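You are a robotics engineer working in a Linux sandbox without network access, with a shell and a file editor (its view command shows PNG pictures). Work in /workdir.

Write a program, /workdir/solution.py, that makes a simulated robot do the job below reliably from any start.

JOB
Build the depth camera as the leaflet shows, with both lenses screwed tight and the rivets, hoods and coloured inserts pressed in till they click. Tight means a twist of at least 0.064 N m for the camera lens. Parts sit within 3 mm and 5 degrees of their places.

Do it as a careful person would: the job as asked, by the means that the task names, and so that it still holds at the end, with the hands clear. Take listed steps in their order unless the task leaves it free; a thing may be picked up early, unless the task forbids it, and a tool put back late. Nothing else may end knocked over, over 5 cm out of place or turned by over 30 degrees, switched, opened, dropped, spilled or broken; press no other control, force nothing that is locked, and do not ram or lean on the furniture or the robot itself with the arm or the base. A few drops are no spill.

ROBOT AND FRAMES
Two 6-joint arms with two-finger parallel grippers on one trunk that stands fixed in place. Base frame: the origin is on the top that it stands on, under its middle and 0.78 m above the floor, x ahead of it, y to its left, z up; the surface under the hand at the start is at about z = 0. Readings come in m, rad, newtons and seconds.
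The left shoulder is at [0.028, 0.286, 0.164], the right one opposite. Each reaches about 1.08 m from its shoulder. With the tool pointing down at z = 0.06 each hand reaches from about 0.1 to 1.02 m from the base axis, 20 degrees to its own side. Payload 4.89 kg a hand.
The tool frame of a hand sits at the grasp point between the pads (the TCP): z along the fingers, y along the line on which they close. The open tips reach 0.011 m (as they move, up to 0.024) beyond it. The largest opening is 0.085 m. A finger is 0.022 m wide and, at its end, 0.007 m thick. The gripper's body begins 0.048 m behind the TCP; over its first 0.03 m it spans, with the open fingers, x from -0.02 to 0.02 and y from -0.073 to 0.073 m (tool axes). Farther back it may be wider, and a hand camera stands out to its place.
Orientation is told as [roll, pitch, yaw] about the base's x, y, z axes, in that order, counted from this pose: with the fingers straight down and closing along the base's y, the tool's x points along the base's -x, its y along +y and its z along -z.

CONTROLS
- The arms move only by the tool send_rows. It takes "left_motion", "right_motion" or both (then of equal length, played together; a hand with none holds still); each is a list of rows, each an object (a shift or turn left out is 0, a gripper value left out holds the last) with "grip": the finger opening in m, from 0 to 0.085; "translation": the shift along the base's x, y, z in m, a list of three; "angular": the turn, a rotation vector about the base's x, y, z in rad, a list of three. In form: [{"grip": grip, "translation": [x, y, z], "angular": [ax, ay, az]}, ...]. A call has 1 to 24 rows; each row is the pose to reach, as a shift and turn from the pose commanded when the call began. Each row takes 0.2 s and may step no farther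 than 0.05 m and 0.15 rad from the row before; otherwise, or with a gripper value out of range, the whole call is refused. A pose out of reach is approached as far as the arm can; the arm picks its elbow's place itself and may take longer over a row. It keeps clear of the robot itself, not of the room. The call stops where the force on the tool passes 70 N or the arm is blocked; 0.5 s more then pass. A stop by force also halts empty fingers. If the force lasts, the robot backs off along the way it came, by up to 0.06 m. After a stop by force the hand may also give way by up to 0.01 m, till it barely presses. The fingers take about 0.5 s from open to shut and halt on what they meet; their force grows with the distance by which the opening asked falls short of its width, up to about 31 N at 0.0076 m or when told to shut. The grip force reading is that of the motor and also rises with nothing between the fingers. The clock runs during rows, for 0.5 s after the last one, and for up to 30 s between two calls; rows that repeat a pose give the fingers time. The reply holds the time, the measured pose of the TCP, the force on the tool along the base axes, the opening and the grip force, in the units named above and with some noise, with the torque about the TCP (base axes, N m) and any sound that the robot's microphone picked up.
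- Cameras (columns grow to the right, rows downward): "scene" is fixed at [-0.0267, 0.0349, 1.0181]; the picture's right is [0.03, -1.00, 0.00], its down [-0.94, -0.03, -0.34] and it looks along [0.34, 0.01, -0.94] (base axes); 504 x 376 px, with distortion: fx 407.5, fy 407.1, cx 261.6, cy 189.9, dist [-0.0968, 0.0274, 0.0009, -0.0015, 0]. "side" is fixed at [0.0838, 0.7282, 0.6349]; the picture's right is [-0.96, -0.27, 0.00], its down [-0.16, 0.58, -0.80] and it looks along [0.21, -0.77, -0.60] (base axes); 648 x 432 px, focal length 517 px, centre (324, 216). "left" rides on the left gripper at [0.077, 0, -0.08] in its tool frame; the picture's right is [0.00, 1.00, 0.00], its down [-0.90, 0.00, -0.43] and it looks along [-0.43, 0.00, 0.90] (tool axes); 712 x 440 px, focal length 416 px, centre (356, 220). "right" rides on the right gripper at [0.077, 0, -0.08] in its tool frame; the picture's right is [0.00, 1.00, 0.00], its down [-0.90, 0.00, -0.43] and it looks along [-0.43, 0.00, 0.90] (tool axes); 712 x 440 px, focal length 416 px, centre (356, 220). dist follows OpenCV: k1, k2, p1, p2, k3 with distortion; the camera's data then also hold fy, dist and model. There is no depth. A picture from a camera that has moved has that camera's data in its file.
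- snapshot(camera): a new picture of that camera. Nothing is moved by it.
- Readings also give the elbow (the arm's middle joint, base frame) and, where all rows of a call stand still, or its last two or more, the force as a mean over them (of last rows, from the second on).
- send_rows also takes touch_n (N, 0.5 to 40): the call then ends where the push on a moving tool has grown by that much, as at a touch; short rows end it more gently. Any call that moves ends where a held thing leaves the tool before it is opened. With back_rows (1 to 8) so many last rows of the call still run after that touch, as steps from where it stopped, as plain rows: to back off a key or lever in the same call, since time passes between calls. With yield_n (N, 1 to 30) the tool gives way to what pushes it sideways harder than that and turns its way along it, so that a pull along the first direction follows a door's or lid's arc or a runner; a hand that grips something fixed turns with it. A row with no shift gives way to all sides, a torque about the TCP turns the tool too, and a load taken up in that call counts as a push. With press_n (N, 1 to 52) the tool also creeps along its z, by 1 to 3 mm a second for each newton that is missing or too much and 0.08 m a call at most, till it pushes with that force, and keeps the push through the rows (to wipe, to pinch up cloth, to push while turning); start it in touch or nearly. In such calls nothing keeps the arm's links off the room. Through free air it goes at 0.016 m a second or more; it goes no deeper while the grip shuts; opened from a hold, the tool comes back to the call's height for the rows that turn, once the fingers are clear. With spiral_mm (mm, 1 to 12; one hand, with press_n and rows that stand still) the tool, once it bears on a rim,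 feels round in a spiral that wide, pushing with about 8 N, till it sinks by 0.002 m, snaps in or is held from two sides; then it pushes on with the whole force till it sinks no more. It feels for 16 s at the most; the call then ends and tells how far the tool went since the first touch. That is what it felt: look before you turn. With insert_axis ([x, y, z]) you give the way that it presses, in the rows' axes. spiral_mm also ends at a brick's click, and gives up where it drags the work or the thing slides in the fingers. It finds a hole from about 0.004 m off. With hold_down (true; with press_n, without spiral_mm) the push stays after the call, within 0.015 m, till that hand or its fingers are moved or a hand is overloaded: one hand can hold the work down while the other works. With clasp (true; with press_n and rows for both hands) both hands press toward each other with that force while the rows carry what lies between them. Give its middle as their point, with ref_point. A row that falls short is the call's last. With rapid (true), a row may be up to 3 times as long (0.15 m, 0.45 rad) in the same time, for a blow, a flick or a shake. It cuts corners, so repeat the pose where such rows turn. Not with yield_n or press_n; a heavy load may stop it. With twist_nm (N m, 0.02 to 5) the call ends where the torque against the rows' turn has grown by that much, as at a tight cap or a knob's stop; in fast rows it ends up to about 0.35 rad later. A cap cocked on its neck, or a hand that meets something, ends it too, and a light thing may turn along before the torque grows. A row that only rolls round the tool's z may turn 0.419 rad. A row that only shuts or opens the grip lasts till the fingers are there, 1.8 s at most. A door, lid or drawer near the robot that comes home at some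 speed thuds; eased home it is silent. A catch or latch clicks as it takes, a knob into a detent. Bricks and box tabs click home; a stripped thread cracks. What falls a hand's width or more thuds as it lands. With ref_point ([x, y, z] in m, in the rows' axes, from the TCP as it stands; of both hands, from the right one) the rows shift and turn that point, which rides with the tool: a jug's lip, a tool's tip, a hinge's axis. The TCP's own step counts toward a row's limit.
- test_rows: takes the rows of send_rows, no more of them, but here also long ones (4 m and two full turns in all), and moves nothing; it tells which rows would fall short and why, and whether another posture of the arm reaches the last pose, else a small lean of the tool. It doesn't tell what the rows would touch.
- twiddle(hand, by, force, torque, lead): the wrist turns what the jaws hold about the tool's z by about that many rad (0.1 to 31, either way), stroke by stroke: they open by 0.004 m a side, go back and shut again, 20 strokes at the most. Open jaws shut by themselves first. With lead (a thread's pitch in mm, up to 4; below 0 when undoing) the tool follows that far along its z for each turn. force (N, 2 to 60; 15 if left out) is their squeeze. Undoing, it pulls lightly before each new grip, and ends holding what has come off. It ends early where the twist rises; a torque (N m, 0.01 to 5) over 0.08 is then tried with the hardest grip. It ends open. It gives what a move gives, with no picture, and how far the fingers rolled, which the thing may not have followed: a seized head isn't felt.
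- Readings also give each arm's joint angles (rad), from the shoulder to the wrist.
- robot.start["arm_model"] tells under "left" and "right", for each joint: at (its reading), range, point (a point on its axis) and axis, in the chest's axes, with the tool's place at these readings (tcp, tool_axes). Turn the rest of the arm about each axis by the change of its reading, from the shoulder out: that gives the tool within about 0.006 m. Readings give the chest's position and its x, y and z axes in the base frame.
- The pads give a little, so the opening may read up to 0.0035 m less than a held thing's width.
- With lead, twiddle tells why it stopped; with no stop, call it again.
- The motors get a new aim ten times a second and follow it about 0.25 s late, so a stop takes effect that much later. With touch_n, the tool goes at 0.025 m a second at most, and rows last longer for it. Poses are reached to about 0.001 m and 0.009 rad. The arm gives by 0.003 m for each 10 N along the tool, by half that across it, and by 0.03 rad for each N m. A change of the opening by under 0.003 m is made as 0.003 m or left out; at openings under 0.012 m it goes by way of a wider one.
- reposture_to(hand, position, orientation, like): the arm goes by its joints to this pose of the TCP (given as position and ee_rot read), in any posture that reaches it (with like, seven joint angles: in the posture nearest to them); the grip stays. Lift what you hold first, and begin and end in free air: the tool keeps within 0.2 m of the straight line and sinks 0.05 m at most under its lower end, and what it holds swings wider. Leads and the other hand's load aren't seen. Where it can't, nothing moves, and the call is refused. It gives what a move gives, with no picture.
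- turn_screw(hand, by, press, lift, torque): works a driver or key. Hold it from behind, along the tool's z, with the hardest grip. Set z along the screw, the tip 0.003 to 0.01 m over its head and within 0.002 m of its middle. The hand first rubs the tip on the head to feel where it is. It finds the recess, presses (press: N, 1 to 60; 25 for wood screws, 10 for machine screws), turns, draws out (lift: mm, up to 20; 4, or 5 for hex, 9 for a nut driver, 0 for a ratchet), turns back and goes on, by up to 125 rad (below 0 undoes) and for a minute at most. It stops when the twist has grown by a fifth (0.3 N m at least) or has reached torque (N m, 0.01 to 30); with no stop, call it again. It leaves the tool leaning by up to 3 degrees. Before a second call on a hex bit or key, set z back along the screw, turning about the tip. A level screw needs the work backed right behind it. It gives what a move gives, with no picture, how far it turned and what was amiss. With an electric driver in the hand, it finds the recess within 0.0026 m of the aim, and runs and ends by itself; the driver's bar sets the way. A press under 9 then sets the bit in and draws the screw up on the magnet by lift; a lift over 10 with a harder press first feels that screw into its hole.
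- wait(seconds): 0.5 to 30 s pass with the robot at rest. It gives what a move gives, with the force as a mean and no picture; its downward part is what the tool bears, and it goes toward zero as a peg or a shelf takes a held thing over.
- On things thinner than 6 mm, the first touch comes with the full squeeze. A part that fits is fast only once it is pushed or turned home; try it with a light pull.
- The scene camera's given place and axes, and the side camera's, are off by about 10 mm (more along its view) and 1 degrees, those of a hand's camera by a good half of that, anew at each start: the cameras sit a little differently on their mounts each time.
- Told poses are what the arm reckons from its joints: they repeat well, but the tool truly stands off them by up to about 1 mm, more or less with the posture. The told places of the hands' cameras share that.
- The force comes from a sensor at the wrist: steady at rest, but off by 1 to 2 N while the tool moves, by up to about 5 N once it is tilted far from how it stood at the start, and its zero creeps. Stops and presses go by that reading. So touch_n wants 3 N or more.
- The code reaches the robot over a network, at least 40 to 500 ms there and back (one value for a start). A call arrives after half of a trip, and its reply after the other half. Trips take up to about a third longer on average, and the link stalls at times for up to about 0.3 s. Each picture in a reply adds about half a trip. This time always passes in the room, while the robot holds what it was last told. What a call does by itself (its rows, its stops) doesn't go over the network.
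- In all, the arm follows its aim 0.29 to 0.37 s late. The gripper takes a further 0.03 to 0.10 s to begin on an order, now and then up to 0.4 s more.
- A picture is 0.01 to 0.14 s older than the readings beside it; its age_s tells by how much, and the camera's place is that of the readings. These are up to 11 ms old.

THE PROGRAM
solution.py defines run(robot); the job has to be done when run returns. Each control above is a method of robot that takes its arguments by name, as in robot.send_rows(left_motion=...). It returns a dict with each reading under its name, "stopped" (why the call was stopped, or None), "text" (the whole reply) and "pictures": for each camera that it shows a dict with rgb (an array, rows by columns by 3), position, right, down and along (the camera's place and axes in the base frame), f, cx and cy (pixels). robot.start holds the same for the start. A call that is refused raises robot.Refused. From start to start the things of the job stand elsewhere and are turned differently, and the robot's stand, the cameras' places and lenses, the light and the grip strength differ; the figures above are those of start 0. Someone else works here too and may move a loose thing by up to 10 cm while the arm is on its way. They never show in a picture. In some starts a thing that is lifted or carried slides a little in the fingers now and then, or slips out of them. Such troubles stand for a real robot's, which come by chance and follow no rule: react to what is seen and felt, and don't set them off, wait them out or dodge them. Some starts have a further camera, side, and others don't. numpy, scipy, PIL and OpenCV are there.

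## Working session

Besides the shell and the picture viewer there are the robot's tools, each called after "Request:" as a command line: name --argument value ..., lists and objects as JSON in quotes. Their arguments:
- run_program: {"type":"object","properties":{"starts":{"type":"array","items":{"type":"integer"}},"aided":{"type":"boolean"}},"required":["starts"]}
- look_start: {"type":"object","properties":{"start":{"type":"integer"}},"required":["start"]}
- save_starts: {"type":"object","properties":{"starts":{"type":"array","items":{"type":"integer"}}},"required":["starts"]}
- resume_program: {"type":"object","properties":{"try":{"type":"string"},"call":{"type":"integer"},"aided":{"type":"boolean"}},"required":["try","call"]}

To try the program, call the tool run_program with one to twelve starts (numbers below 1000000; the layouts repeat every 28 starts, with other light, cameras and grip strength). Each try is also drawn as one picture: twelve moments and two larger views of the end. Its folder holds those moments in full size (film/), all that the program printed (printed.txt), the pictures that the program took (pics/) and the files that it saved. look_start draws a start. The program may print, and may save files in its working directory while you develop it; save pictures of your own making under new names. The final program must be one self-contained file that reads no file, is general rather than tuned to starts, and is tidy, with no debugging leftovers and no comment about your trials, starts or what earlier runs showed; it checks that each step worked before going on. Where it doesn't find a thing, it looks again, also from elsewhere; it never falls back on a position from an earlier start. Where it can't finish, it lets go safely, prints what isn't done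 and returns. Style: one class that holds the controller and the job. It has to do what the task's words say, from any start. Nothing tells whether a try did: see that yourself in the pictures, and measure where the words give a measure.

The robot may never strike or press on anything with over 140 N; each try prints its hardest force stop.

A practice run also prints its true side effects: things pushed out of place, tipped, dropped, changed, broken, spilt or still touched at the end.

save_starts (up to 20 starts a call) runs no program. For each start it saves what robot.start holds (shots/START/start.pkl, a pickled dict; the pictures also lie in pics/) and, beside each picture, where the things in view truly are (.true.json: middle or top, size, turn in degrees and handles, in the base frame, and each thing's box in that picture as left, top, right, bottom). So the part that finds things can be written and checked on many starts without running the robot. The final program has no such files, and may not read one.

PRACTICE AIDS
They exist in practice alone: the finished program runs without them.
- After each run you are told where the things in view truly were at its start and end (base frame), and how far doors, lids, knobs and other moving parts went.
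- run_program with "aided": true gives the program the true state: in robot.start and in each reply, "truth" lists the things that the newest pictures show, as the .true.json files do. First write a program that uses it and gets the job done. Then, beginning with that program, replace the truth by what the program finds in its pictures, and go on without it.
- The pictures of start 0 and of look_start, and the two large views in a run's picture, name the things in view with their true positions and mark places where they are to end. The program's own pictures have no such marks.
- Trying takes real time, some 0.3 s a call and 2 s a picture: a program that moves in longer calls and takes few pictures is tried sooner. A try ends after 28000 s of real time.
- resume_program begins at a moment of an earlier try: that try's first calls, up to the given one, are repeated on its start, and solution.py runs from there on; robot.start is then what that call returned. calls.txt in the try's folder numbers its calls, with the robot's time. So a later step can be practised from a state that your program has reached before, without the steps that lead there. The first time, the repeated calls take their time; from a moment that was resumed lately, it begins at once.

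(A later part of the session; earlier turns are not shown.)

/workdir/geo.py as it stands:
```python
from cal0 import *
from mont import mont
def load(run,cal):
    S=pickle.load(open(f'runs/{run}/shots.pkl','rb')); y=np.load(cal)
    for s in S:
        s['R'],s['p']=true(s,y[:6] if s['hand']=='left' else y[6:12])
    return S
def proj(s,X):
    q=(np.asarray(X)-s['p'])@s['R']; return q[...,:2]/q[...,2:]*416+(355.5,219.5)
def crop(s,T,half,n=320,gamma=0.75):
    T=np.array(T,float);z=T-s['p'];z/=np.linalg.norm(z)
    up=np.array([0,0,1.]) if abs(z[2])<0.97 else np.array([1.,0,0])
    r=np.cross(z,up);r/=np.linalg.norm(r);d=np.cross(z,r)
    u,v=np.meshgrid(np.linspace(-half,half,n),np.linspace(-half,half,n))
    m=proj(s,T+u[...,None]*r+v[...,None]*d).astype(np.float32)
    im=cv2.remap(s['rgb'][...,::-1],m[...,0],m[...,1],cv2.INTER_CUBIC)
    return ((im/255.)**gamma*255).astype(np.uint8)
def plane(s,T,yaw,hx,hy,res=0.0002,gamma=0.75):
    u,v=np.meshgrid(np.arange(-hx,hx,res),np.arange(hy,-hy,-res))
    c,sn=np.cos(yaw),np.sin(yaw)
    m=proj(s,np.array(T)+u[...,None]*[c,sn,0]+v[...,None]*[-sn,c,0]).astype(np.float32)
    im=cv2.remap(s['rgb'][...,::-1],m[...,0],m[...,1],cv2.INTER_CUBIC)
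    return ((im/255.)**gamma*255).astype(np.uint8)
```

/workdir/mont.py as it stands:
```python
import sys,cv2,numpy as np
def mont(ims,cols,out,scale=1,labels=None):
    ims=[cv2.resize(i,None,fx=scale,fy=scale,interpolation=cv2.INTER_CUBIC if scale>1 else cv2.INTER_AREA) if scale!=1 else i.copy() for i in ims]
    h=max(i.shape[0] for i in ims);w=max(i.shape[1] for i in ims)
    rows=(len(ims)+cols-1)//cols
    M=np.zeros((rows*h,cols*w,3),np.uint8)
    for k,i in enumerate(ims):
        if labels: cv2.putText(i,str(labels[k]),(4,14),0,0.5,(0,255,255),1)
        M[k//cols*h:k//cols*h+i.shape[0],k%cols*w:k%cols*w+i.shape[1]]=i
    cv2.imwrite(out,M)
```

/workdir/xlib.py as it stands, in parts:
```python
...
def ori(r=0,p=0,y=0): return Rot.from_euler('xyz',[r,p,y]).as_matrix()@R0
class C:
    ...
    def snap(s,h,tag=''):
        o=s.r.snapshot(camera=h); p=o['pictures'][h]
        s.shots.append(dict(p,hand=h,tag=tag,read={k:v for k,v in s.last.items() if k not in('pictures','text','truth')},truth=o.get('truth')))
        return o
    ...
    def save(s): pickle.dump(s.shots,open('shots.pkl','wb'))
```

View /workdir/view/a.png

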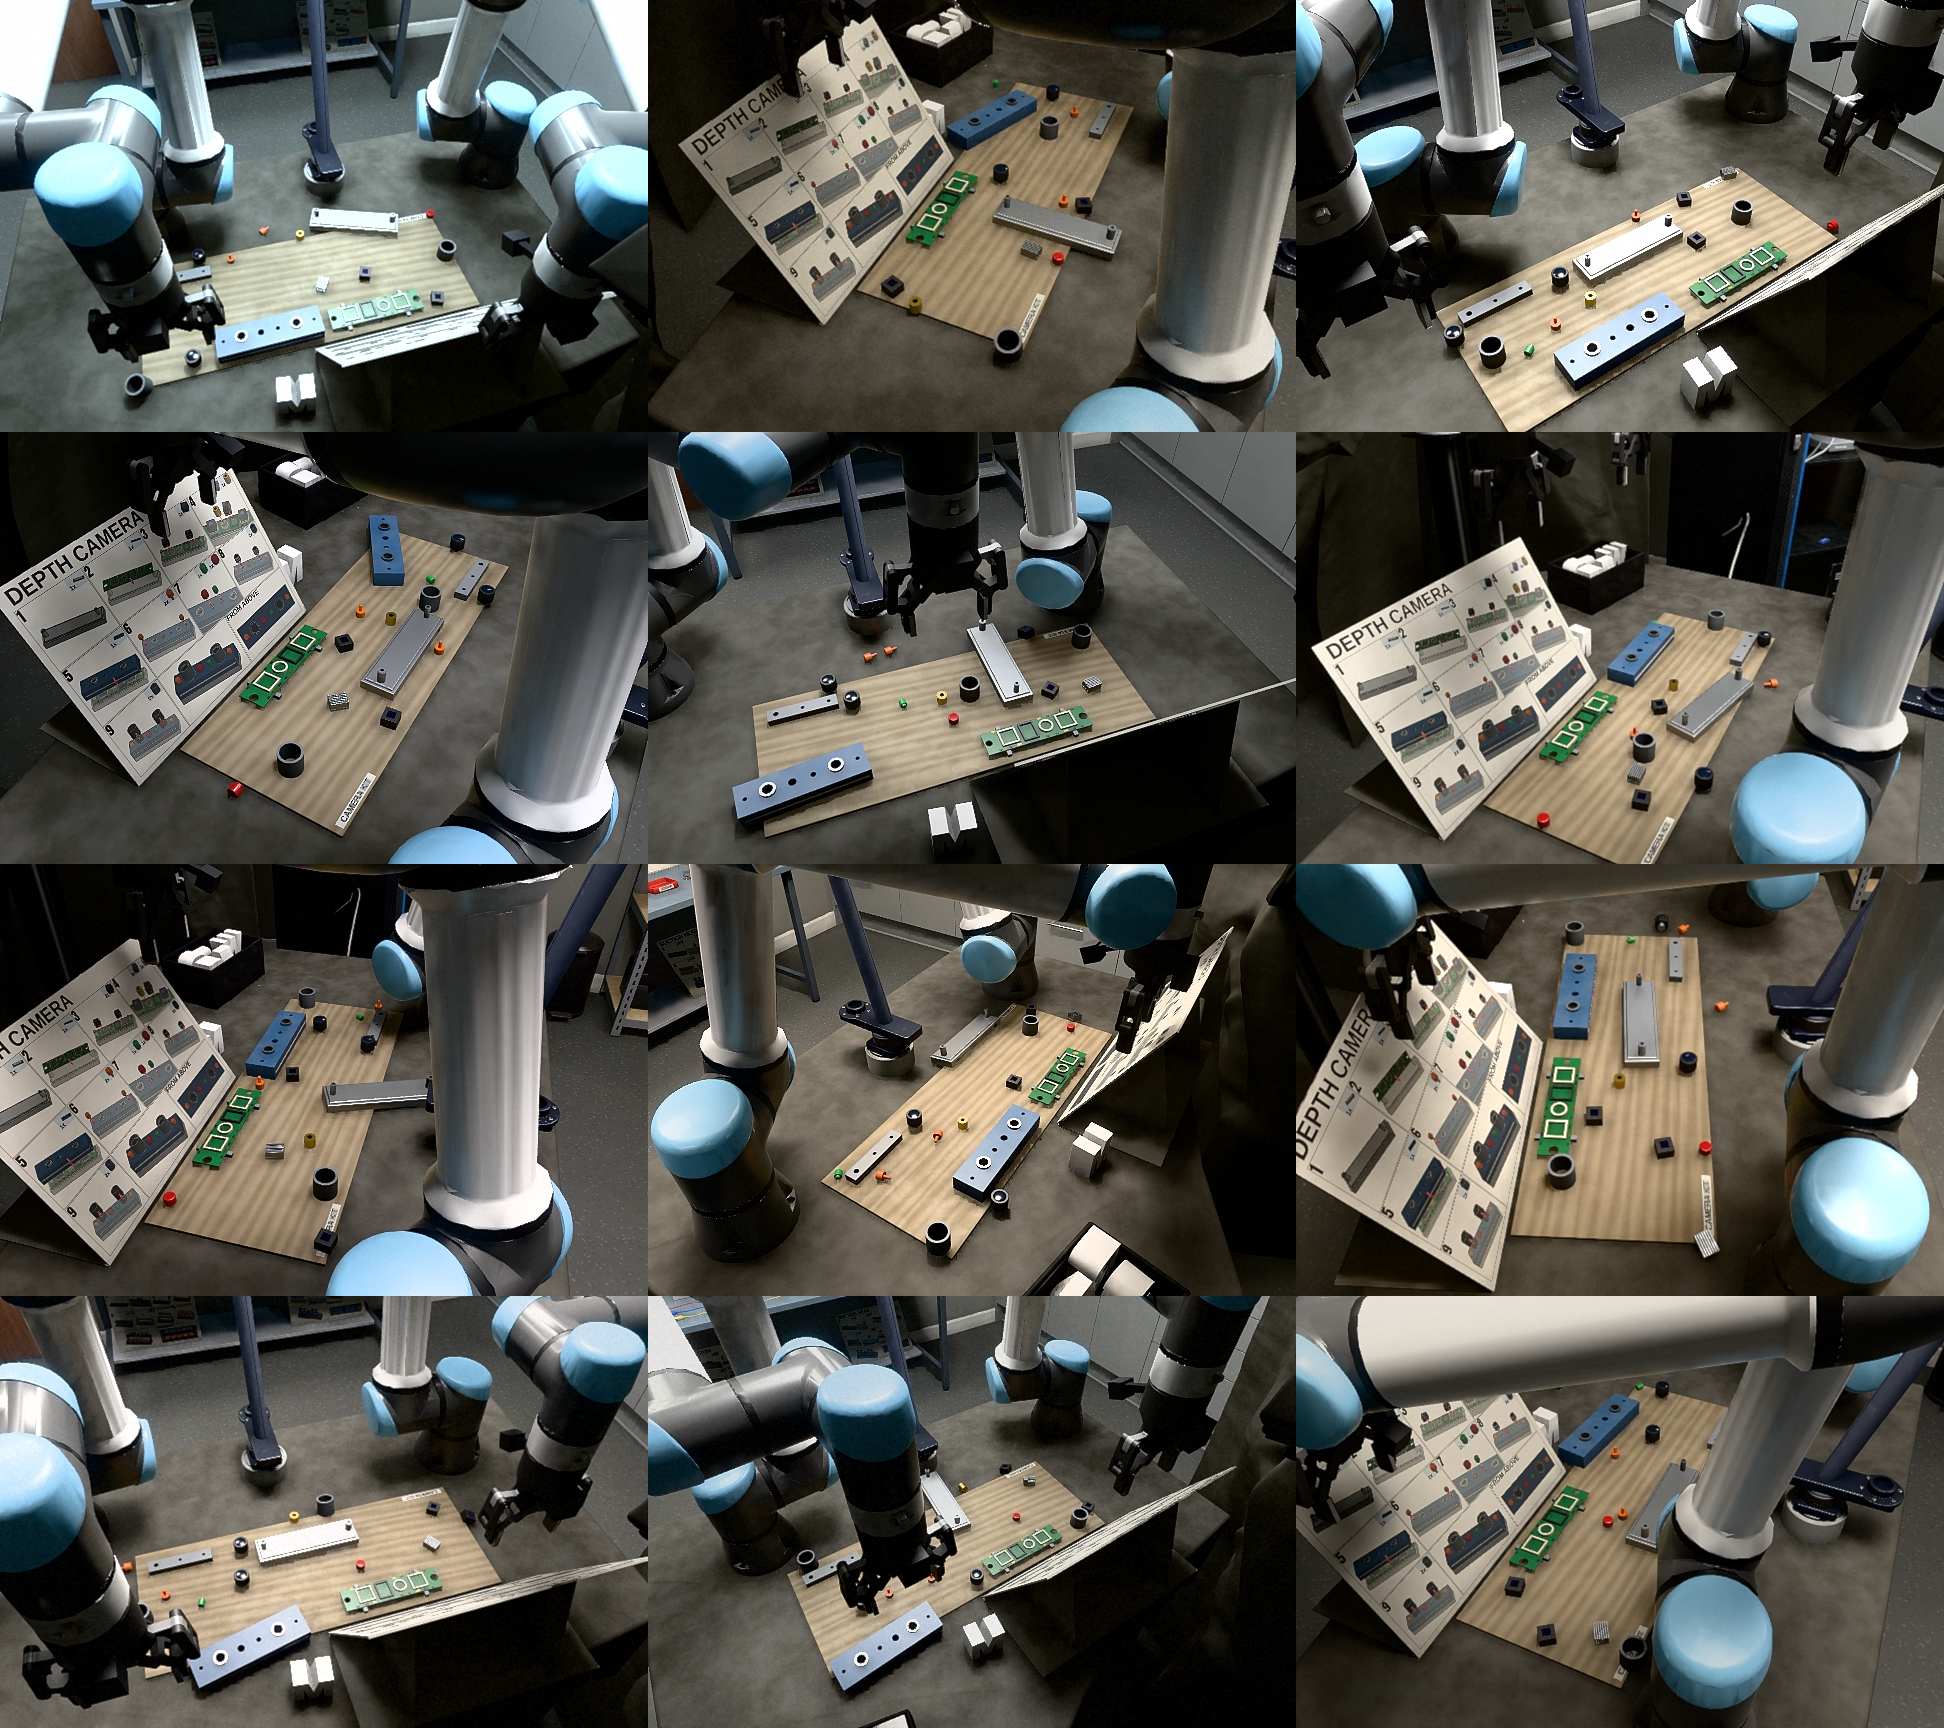

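```bash
cd /workdir; cat > kin0.py <<'E'
MIR=np.diag([1.,-1,1])
QLO=np.array([-2.967,-1.658,0.035,-1.152,0.0,-3.054]);QHI=np.array([2.967,1.955,2.862,4.765,2.967,3.054])
def ik(h,p,R):
    p=np.array(p,float);x,z=R[:,0],R[:,2]
    if h=='left': p,x,z=MIR@p,MIR@x,MIR@z
    w=p-0.242*z-[0.06,-0.42,0.164];r=np.hypot(w[0],w[1])
    if r<0.135: return None
    q1=np.arctan2(w[1],w[0])-np.arcsin(0.134/r)
    u=np.array([np.cos(q1),np.sin(q1),0]);n=np.array([-u[1],u[0],0])
    q5=np.arccos(z@n);d=np.cross(n,-z)/np.sin(q5)
    phi=np.arctan2(-d[2],d@u);w=w-0.1*d;a,b=w@u,w[2]
    c=(a*a+b*b-0.425**2-0.392**2)/(2*0.425*0.392)
    if abs(c)>1: return None
    q3=np.arccos(c);q2=np.arctan2(a,b)-np.arctan2(0.392*np.sin(q3),0.425+0.392*c)
    return np.array([q1,q2,q3,q2+q3-phi,q5,np.arctan2(x@np.cross(d,z),-x@d)])
def fk(h,q):
    q1,q2,q3,q4,q5,q6=q;Z=np.array([0,0,1.])
    u=np.array([np.cos(q1),np.sin(q1),0]);n=np.array([-u[1],u[0],0]);phi=q2+q3-q4
    d=np.cos(phi)*u-np.sin(phi)*Z;z=(-np.cos(phi)*Z-np.sin(phi)*u)*np.sin(q5)+n*np.cos(q5)
    x=-d*np.cos(q6)+np.cross(d,z)*np.sin(q6)
    p=np.array([0.06,-0.42,0.164])+0.134*n+0.425*(np.sin(q2)*u+np.cos(q2)*Z)+0.392*(np.sin(q2+q3)*u+np.cos(q2+q3)*Z)+0.1*d+0.242*z
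    if h=='left': p,x,z=MIR@p,MIR@x,MIR@z
    return p,np.array([x,np.cross(z,x),z]).T
E
cat xlib.py kin0.py > t.py; cat >> t.py <<'E'
S=pickle.load(open('runs/004_start0/shots.pkl','rb'))
for s in S[::6]:
    h=s['hand'];r=s['read'];q=np.delete(r[h+'_joint angles'],2);p,R=fk(h,q)
    print(h,(p-r[h+'_position'])*1e3,Rot.from_matrix(R@ori(*r[h+'_ee_rot']).T).as_rotvec(),ik(h,r[h+'_position'],ori(*r[h+'_ee_rot']))-q)
E
python3 t.py
cat > x3.py <<'E'
def jmove(c,h,p,R,grip=None):
    q0=ik(h,*c.cmd[h]);q1=ik(h,p,R);print('to',h,q1)
    P=[fk(h,q0+(q1-q0)*t) for t in np.linspace(0,1,200)]
    keep=[P[0]]
    for i,(a,b) in enumerate(P[1:]):
        if np.linalg.norm(a-keep[-1][0])>0.04 or Rot.from_matrix(b@keep[-1][1].T).magnitude()>0.125: keep.append((a,b))
    keep=keep[1:]+[P[-1]]*2
    while keep:
        ch,keep=keep[:20],keep[20:];p0,Ra=c.cmd[h]
        rows=[{'translation':list(a-p0),'angular':list(Rot.from_matrix(b@Ra.T).as_rotvec())} for a,b in ch]
        if grip is not None: rows=[dict(r,grip=grip) for r in rows]
        c.last=o=c.r.send_rows(**{h+'_motion':rows});c.cmd[h]=ch[-1]
        if 'reach' in o['text'] or o['stopped']: print(o['text'].split('\n')[-5:],o['stopped']);c.cmd[h]=(np.array(o[h+'_position']),ori(*o[h+'_ee_rot']));break
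def test(c,h,poses):
    p0,Ra=c.cmd[h]
    rows=[{'translation':list(np.array(a)-p0),'angular':list(Rot.from_matrix(b@Ra.T).as_rotvec())} for a,b in poses]
    t=time.time();o=c.r.test_rows(**{h+'_motion':rows});return o,time.time()-t
def run(robot):
    c=C(robot)
    jmove(c,'right',[0.4,-0.3,0.3],ori())
    jmove(c,'left',[0.33,0.1,0.3],ori())
    print(test(c,'right',[([0.4-0.02*k,-0.3,0.05],ori()) for k in range(14)]))
    print(test(c,'right',[([0.35,-0.3+0.03*k,0.3],ori()) for k in range(14)]))
    print(test(c,'right',[([0.35,-0.2,0.3],ori())]))
    jmove(c,'right',[0.3,-0.12,0.22],ori(0,-0.9,1.57))
    for y in (0,1.57,-1.57):
        jmove(c,'left',[0.3,0.07,0.13],ori(0,0,y)); c.snap('right','other')
    jmove(c,'left',[0.3,0.07,0.13],ori(0,0,0),0.0); c.snap('right','other')
    jmove(c,'left',[0.3,0.07,0.13],ori(0,0,1.57),0.0); c.snap('right','other')
    jmove(c,'left',[0.3,0.07,0.13],ori(0,0,1.57),0.03); c.snap('right','other')
    jmove(c,'left',[0.35,0.4,0.3],ori(0,0,0),0.085)
    jmove(c,'right',[0.22,-0.1,0.2],ori(0,-0.6,2.7)); c.snap('right','trunk')
    jmove(c,'right',[0.22,0.1,0.2],ori(0,-0.6,3.5)); c.snap('right','trunk')
    jmove(c,'right',[0.22,0.1,0.25],ori(0,-1.0,3.5)); c.snap('right','trunk')
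    c.save()
E
cat xlib.py kin0.py x3.py > solution.py
```

```text
left [-0.0829 -0.2084  0.1857] [ 0.0002  0.0001 -0.0025] [-0.0004  0.      0.0005  0.0005  0.0002  0.0021]
left [-0.2093  0.7102 -0.2526] [0.0015 0.0001 0.0016] [ 0.0006  0.0008 -0.0013  0.0001 -0.0013 -0.0011]
left [-0.0111  0.3688 -0.1069] [ 0.0007 -0.0002 -0.0002] [ 0.0004  0.0003 -0.0006 -0.0002 -0.0006  0.0007]
left [ 0.3494 -0.4227 -0.2932] [-0.0005 -0.001  -0.    ] [-0.0001 -0.001   0.0005 -0.0014 -0.0004 -0.0003]
left [ 0.6792 -0.1681  0.3208] [ 0.0009 -0.001  -0.001 ] [-0.0002 -0.0008  0.0016  0.0002 -0.0013  0.0008]
left [-0.1241 -0.0593  0.2517] [-0.0008 -0.0001  0.0007] [ 0.0001  0.0015  0.0001  0.0013  0.0006 -0.0006]
left [-0.0991  0.1465 -0.3799] [-0.001  -0.0001 -0.0001] [ 0.0022  0.0016 -0.0014 -0.0006  0.001   0.0023]
right [ 0.0639 -0.0223 -0.3721] [-0.001   0.0005 -0.0004] [-0.0002 -0.0008  0.0003  0.0006 -0.0007 -0.0003]
right [-0.1011 -0.1618  0.0169] [ 0.0012  0.0004 -0.001 ] [ 0.0009  0.0006 -0.0006  0.0001  0.0013  0.    ]
right [-0.3688 -0.35   -0.1225] [-0.0003  0.0016 -0.0001] [ 0.001   0.0013 -0.0003  0.0026  0.0004  0.0008]
right [-0.1546  0.3852 -0.0779] [0.0019 0.0001 0.0007] [ 0.0005  0.0008 -0.0004  0.0006  0.002   0.001 ]
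right [-0.0001 -0.027  -0.2486] [-0.0005  0.0009 -0.0003] [-0.0012 -0.0017 -0.0003 -0.002  -0.0009 -0.0016]
```

Request:
run_program --starts '[0]' --aided true

```text
start 0: the program ran to its end; ended at 41 s after 26 calls; force stops 0; side effects: none; picture: runs/005_start0/film.png
truly, at the start (base frame, m): camera back middle [0.244, 0.001, 0.026], turned -20.0 degrees; circuit board middle [0.432, 0.102, 0.018], turned -90.0 degrees; image sensor middle [0.439, 0.32, 0.013], turned 7.0 degrees; image sensor middle [0.344, 0.134, 0.015], turned -56.0 degrees; dot projector middle [0.192, 0.173, 0.009], turned -90.0 degrees; heat sink middle [0.232, 0.227, 0.015], turned 136.0 degrees; camera cover middle [0.476, -0.187, 0.023], turned 88.0 degrees; push rivet middle [0.423, -0.229, 0.019], turned -28.0 degrees; camera lens middle [0.287, -0.183, 0.021], turned -105.0 degrees; lens hood middle [0.22, 0.316, 0.021], turned -153.0 degrees; push rivet middle [0.373, -0.236, 0.019], turned -25.0 degrees; camera lens middle [0.464, -0.345, 0.021], turned 53.0 degrees; lens hood middle [0.216, -0.31, 0.023], turned -29.0 degrees; projector window middle [0.326, 0.233, 0.014], turned 38.0 degrees; status lens middle [0.199, -0.183, 0.006], turned 121.0 degrees; letter r middle [0.641, -0.304, 0.072], turned -101.0 degrees
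truly, at the end (base frame, m): camera back middle [0.244, 0.001, 0.026], turned -20.0 degrees; circuit board middle [0.432, 0.102, 0.018], turned -90.0 degrees; image sensor middle [0.439, 0.32, 0.013], turned 7.0 degrees; image sensor middle [0.344, 0.134, 0.015], turned -56.0 degrees; dot projector middle [0.192, 0.173, 0.009], turned -90.0 degrees; heat sink middle [0.232, 0.227, 0.015], turned 136.0 degrees; camera cover middle [0.476, -0.187, 0.023], turned 88.0 degrees; push rivet middle [0.423, -0.229, 0.019], turned -28.0 degrees; camera lens middle [0.287, -0.183, 0.021], turned -105.0 degrees; lens hood middle [0.22, 0.316, 0.021], turned -153.0 degrees; push rivet middle [0.373, -0.236, 0.019], turned -25.0 degrees; camera lens middle [0.464, -0.345, 0.021], turned 53.0 degrees; lens hood middle [0.216, -0.31, 0.023], turned -29.0 degrees; projector window middle [0.326, 0.233, 0.014], turned 38.0 degrees; status lens middle [0.199, -0.183, 0.006], turned 121.0 degrees; camera kit board middle [0.342, -0.018, 0.01], turned -90.0 degrees
 'size': [0.024, 0.024, 0.018], 'yaw': -56.0, 'tilt': 0, 'foot_top_z': [0.006, 0.024]}, {'name': 'dot projector', 'centre': [0.192, 0.173, 0.009], 'size': [0.018, 0.018, 0.018], 'yaw': -90.0, 'tilt': 90, 'foot_top_z': [-0.002, 0.019]}, {'name': 'heat sink', 'centre': [0.232, 0.227, 0.015], 'size': [0.02, 0.028, 0.017], 'yaw': 136.0, 'tilt': 0, 'foot_top_z': [0.006, 0.023]}, {'name': 'camera cover', 'centre': [0.476, -0.187, 0.023], 'size': [0.2, 0.056, 0.034], 'yaw': 88.0, 'tilt': 11, 'foot_top_z': [0.0, 0.045]}, {'name': 'push rivet', 'centre': [0.423, -0.229, 0.019], 'size': [0.016, 0.016, 0.025], 'yaw': -28.0, 'tilt': 180, 'foot_top_z': [0.006, 0.031]}, {'name': 'camera lens', 'centre': [0.287, -0.183, 0.021], 'size': [0.028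, 0.028, 0.03], 'yaw': -105.0, 'tilt': 0, 'foot_top_z': [0.006, 0.036]}, {'name': 'lens hood', 'centre': [0.22, 0.316, 0.021], 'size': [0.036, 0.034, 0.034], 'yaw': -153.0, 'tilt': 15, 'foot_top_z': [0.0, 0.042]}, {'name': 'push rivet', 'centre': [0.373, -0.236, 0.019], 'size': [0.016, 0.016, 0.025], 'yaw': -25.0, 'tilt': 180, 'foot_top_z': [0.006, 0.031]}, {'name': 'camera lens', 'centre': [0.464, -0.345, 0.021], 'size': [0.028, 0.028, 0.03], 'yaw': 53.0, 'tilt': 0, 'foot_top_z': [0.006, 0.036]}, {'name': 'lens hood', 'centre': [0.216, -0.31, 0.023], 'size': [0.036, 0.034, 0.034], 'yaw': -29.0, 'tilt': 0, 'foot_top_z': [0.006, 0.04]}, {'name': 'projector window', 'centre': [0.326, 0.233, 0.014], 'size': [0.018, 0.018, 0.016], 'yaw': 38.0, 'tilt': 0, 'foot_top_z': [0.006, 0.022]}, {'name': 'status lens', 'centre': [0.199, -0.183, 0.006], 'size': [0.013, 0.013, 0.016], 'yaw': 121.0, 'tilt': 92, 'foot_top_z': [-0.001, 0.014]}, {'name': 'camera kit board', 'centre': [0.342, -0.018, 0.01], 'size': [0.66, 0.26, 0.02], 'yaw': -90.0, 'tilt': 0, 'foot_top_z': [0.0, 0.02]}], 'pictures': {}}, 0.10384035110473633)
to right [-0.1008 -0.6033  2.515   1.7866  0.6771 -1.7308]
to left [ 0.6485 -0.0571  2.2124  2.1553  1.5708  0.6485]
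to left [ 0.6485 -0.0571  2.2124  2.1553  1.5708  2.2185]
to left [ 0.6485 -0.0571  2.2124  2.1553  1.5708 -0.9215]
to left [ 0.6485 -0.0571  2.2124  2.1553  1.5708  0.6485]
to left [ 0.6485 -0.0571  2.2124  2.1553  1.5708  2.2185]
to left [ 0.6485 -0.0571  2.2124  2.1553  1.5708  2.2185]
to left [-0.4102 -0.5813  2.0939  1.5126  1.5708 -0.4102]
to right [ 0.3904 -0.2293  2.1552  1.4942  1.1402 -2.4054]
to right [ 0.8895  0.3844  1.464   1.3155  1.2808 -2.6902]
to right [ 0.8394  0.5675  1.1585  0.7821  1.1709 -2.8667]
```

```bash
cd /workdir; sed -E "s/'truth': \[.*\], 'pictures'/.../" runs/005_start0/printed.txt | grep -v "^to " | cut -c1-1500;  python3 -c "
from mont import *
import pickle
S=pickle.load(open('runs/005_start0/shots.pkl','rb'))
mont([((s['rgb'][::-1,::-1,::-1]/255.)**0.6*255).astype('uint8') for s in S],3,'view/a.png',0.93)
"
```

```text
({'stopped': None, 'text': "right hand would fall short: row 9, 10, 11, 12, 13, 14 (row 9: the arm would meet the robot's body; short by 0.015 m and 0.0 rad; no clear posture reaches the last pose from here)", 'right hand would fall short': "row 9, 10, 11, 12, 13, 14 (row 9: the arm would meet the robot's body; short by 0.015 m and 0.0 rad; no clear posture reaches the last pose from here)", ...: {}}, 0.17616963386535645)
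({'stopped': None, 'text': 'right hand would fall short: row 12, 13, 14 (row 12: the arm would meet the other arm; short by 0.009 m and 0.0 rad; no clear posture reaches the last pose from here; it does with the tool turned by [0.0, 0.524, 0.0] rad about the base axes)', 'right hand would fall short': 'row 12, 13, 14 (row 12: the arm would meet the other arm; short by 0.009 m and 0.0 rad; no clear posture reaches the last pose from here; it does with the tool turned by [0.0, 0.524, 0.0] rad about the base axes)', ...: {}}, 0.15578126907348633)
({'stopped': None, 'text': 'every row is in reach', 'every row is in reach': '', ...: {}}, 0.10384035110473633)
```

View /workdir/view/a.png

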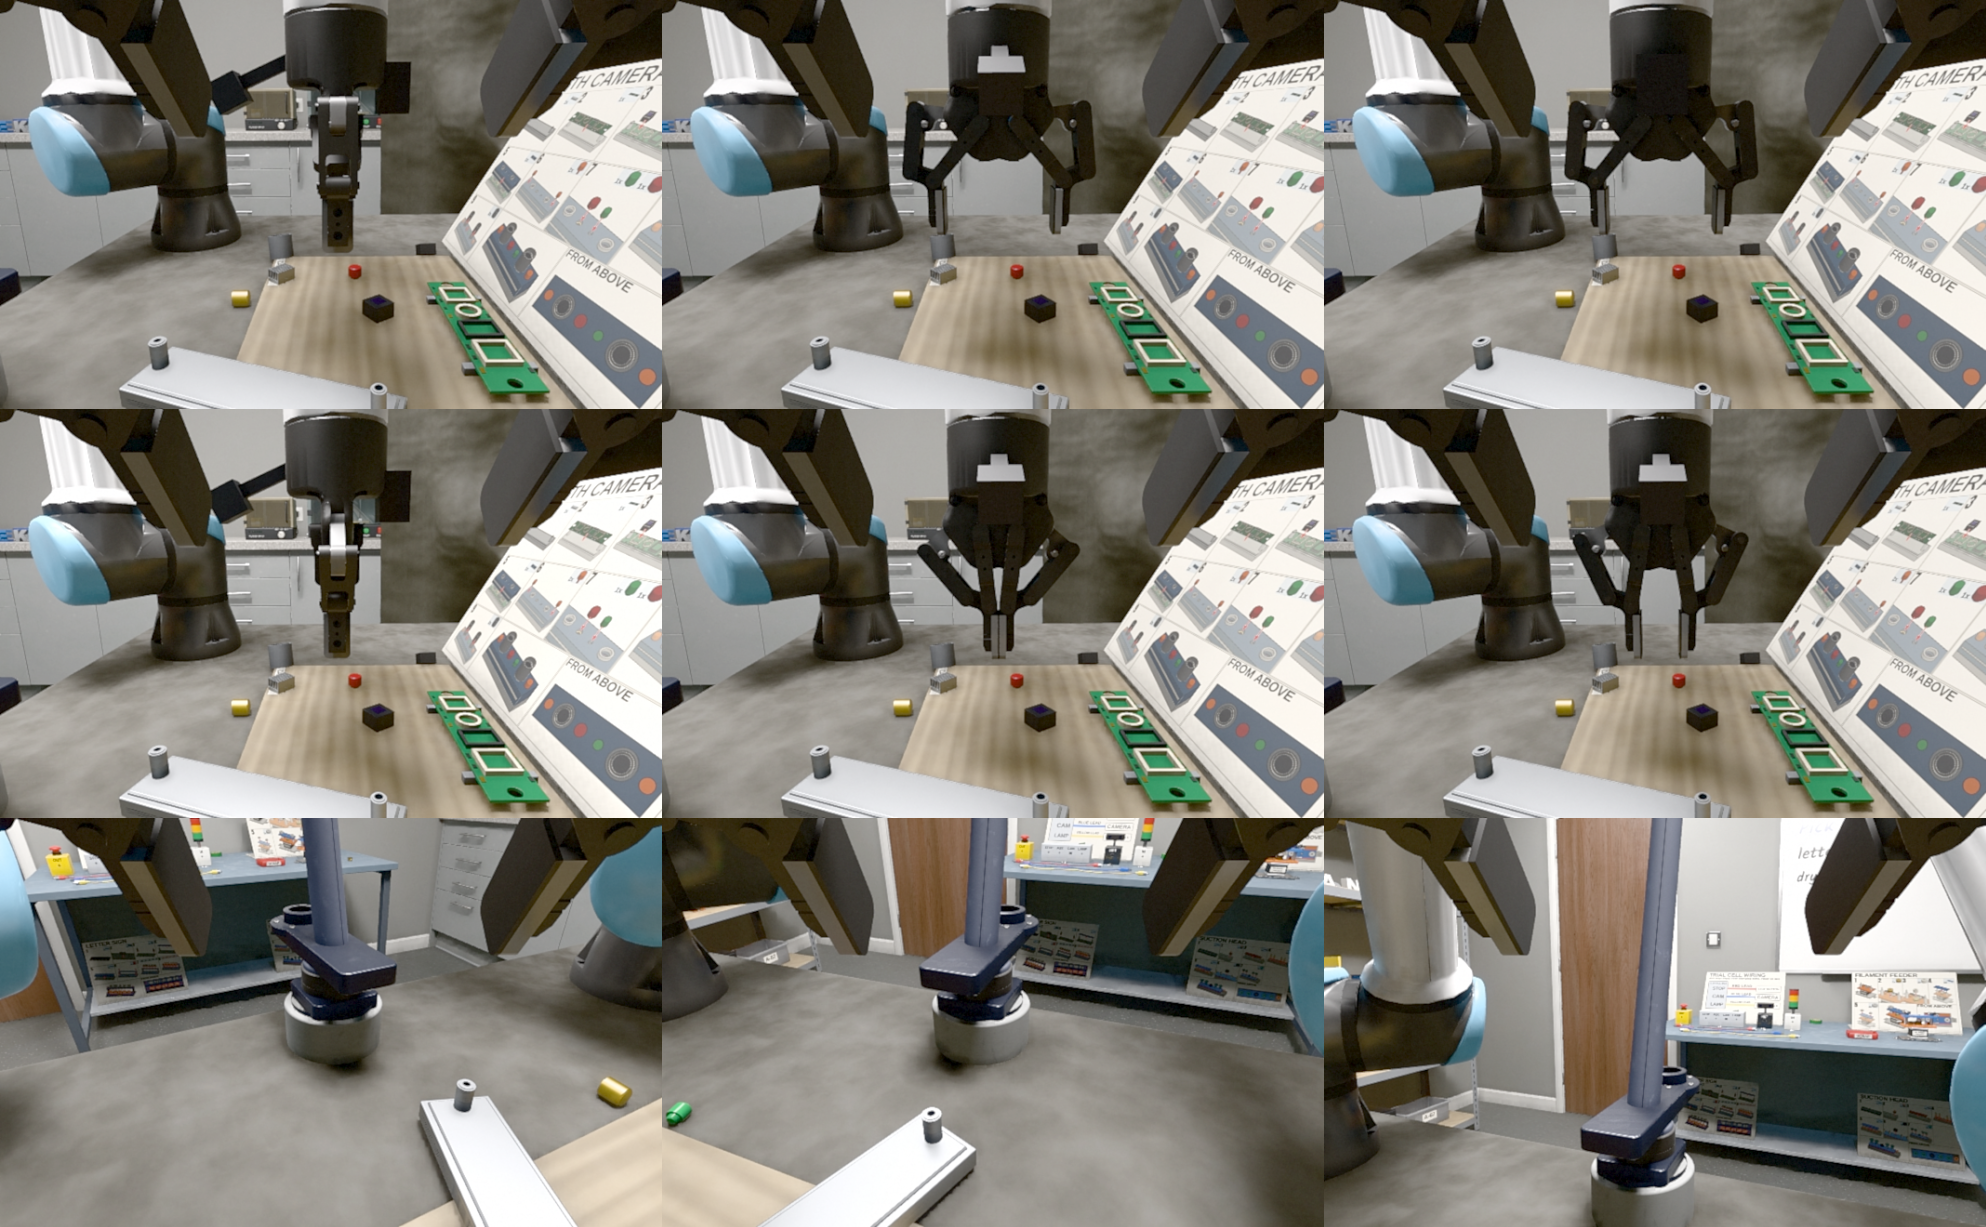

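```bash
cd /workdir; cat >> geo.py <<'E'
def ortho(s,O,ex,ey,xr,yr,res,grid=0.01,gamma=0.55):
    u,v=np.meshgrid(np.arange(xr[0],xr[1],res),np.arange(yr[1],yr[0],-res))
    m=proj(s,np.array(O)+u[...,None]*np.array(ex)+v[...,None]*np.array(ey)).astype(np.float32)
    im=cv2.remap(s['rgb'][...,::-1],m[...,0],m[...,1],cv2.INTER_CUBIC)
    im=((im/255.)**gamma*255).astype(np.uint8);o=im.copy()
    for k in range(int(np.ceil(xr[0]/grid)),int(xr[1]/grid)+1):
        c=int(round((k*grid-xr[0])/res));cv2.line(o,(c,0),(c,9999),(0,0,255) if k%5==0 else (0,255,0),1)
        if k%2==0: cv2.putText(im,str(round(k*grid*1000)),(c-10,10),0,0.35,(0,255,255),1)
    for k in range(int(np.ceil(yr[0]/grid)),int(yr[1]/grid)+1):
        c=int(round((yr[1]-k*grid)/res));cv2.line(o,(0,c),(9999,c),(0,0,255) if k%5==0 else (0,255,0),1)
        if k%2==0: cv2.putText(im,str(round(k*grid*1000)),(0,c+3),0,0.35,(0,255,255),1)
    return cv2.addWeighted(im,0.75,o,0.25,0)
E
python3 -c "
from geo import *
S=load('005_start0','cal_004b.npy')
O=np.array([0.3,0.07,0.13])
ims=[ortho(S[i],O,[1,0,0],[0,0,1],(-0.12,0.09),(-0.035,0.15),0.00033) for i in (3,1,4,5)]
ims+=[ortho(S[7],[0,0,0],[-0.4,0.92,0],[0,0,1],(-0.15,0.15),(-0.02,0.25),0.00048),ortho(S[8],[0,0,0],[-0.4,0.92,0],[0,0,1],(-0.2,0.2),(-0.02,0.35),0.00066)]
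mont(ims,3,'view/a.png')
"
```

```text
(no output)
```

View /workdir/view/a.png

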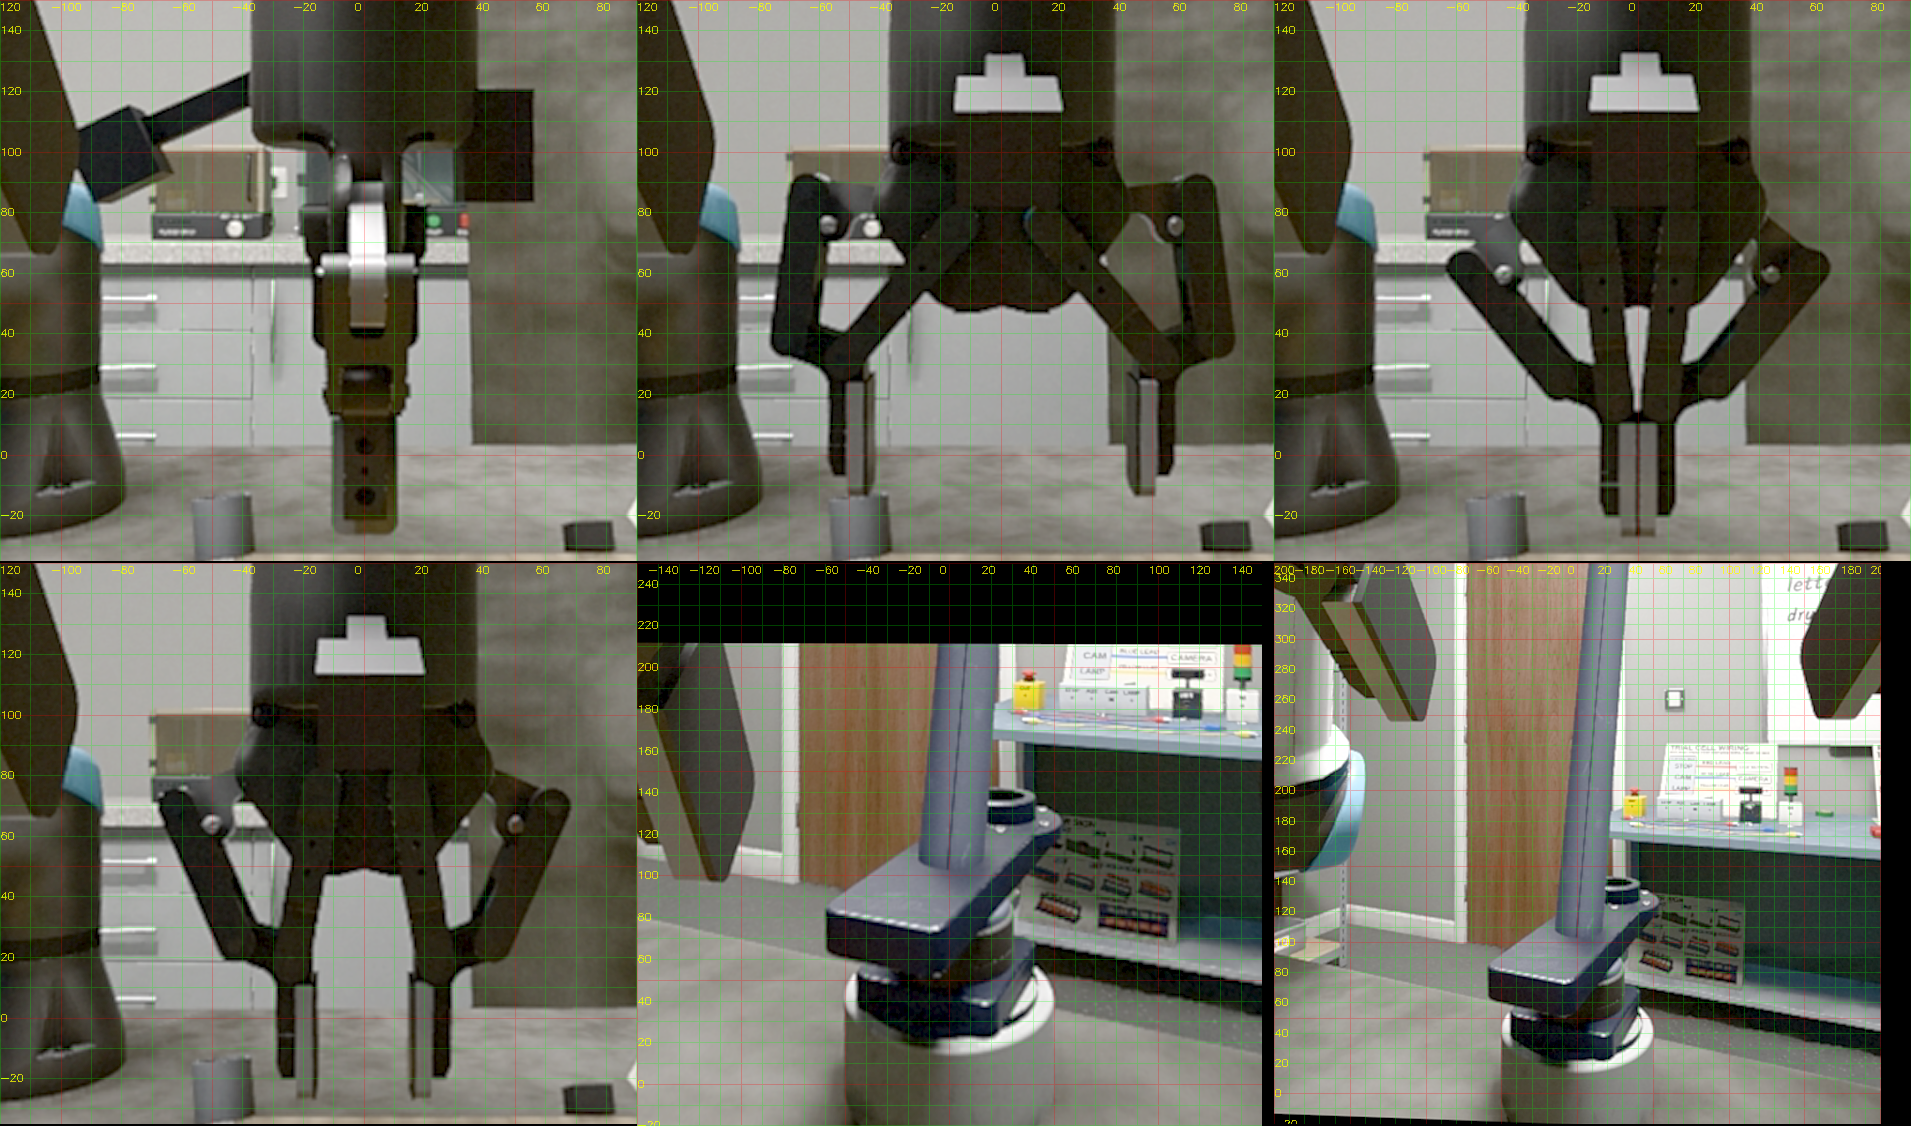

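```bash
cd /workdir; python3 -c "
from geo import *
S=load('004_start0','cal_004b.npy')
ims=[ortho(S[14],[0.432,0.102,z],[0,-1,0],[1,0,0],(-0.102,0.102),(-0.03,0.03),0.000105,0.005,0.8) for z in (0.016,0.022)]
a=np.radians(-20)
ims+=[ortho(S[18],[0.244,0.001,z],[np.cos(a),np.sin(a),0],[-np.sin(a),np.cos(a),0],(-0.102,0.102),(-0.03,0.03),0.000105,0.005,0.8) for z in (0.026,)]
mont(ims,1,'view/a.png')
"
```

```text
(no output)
```

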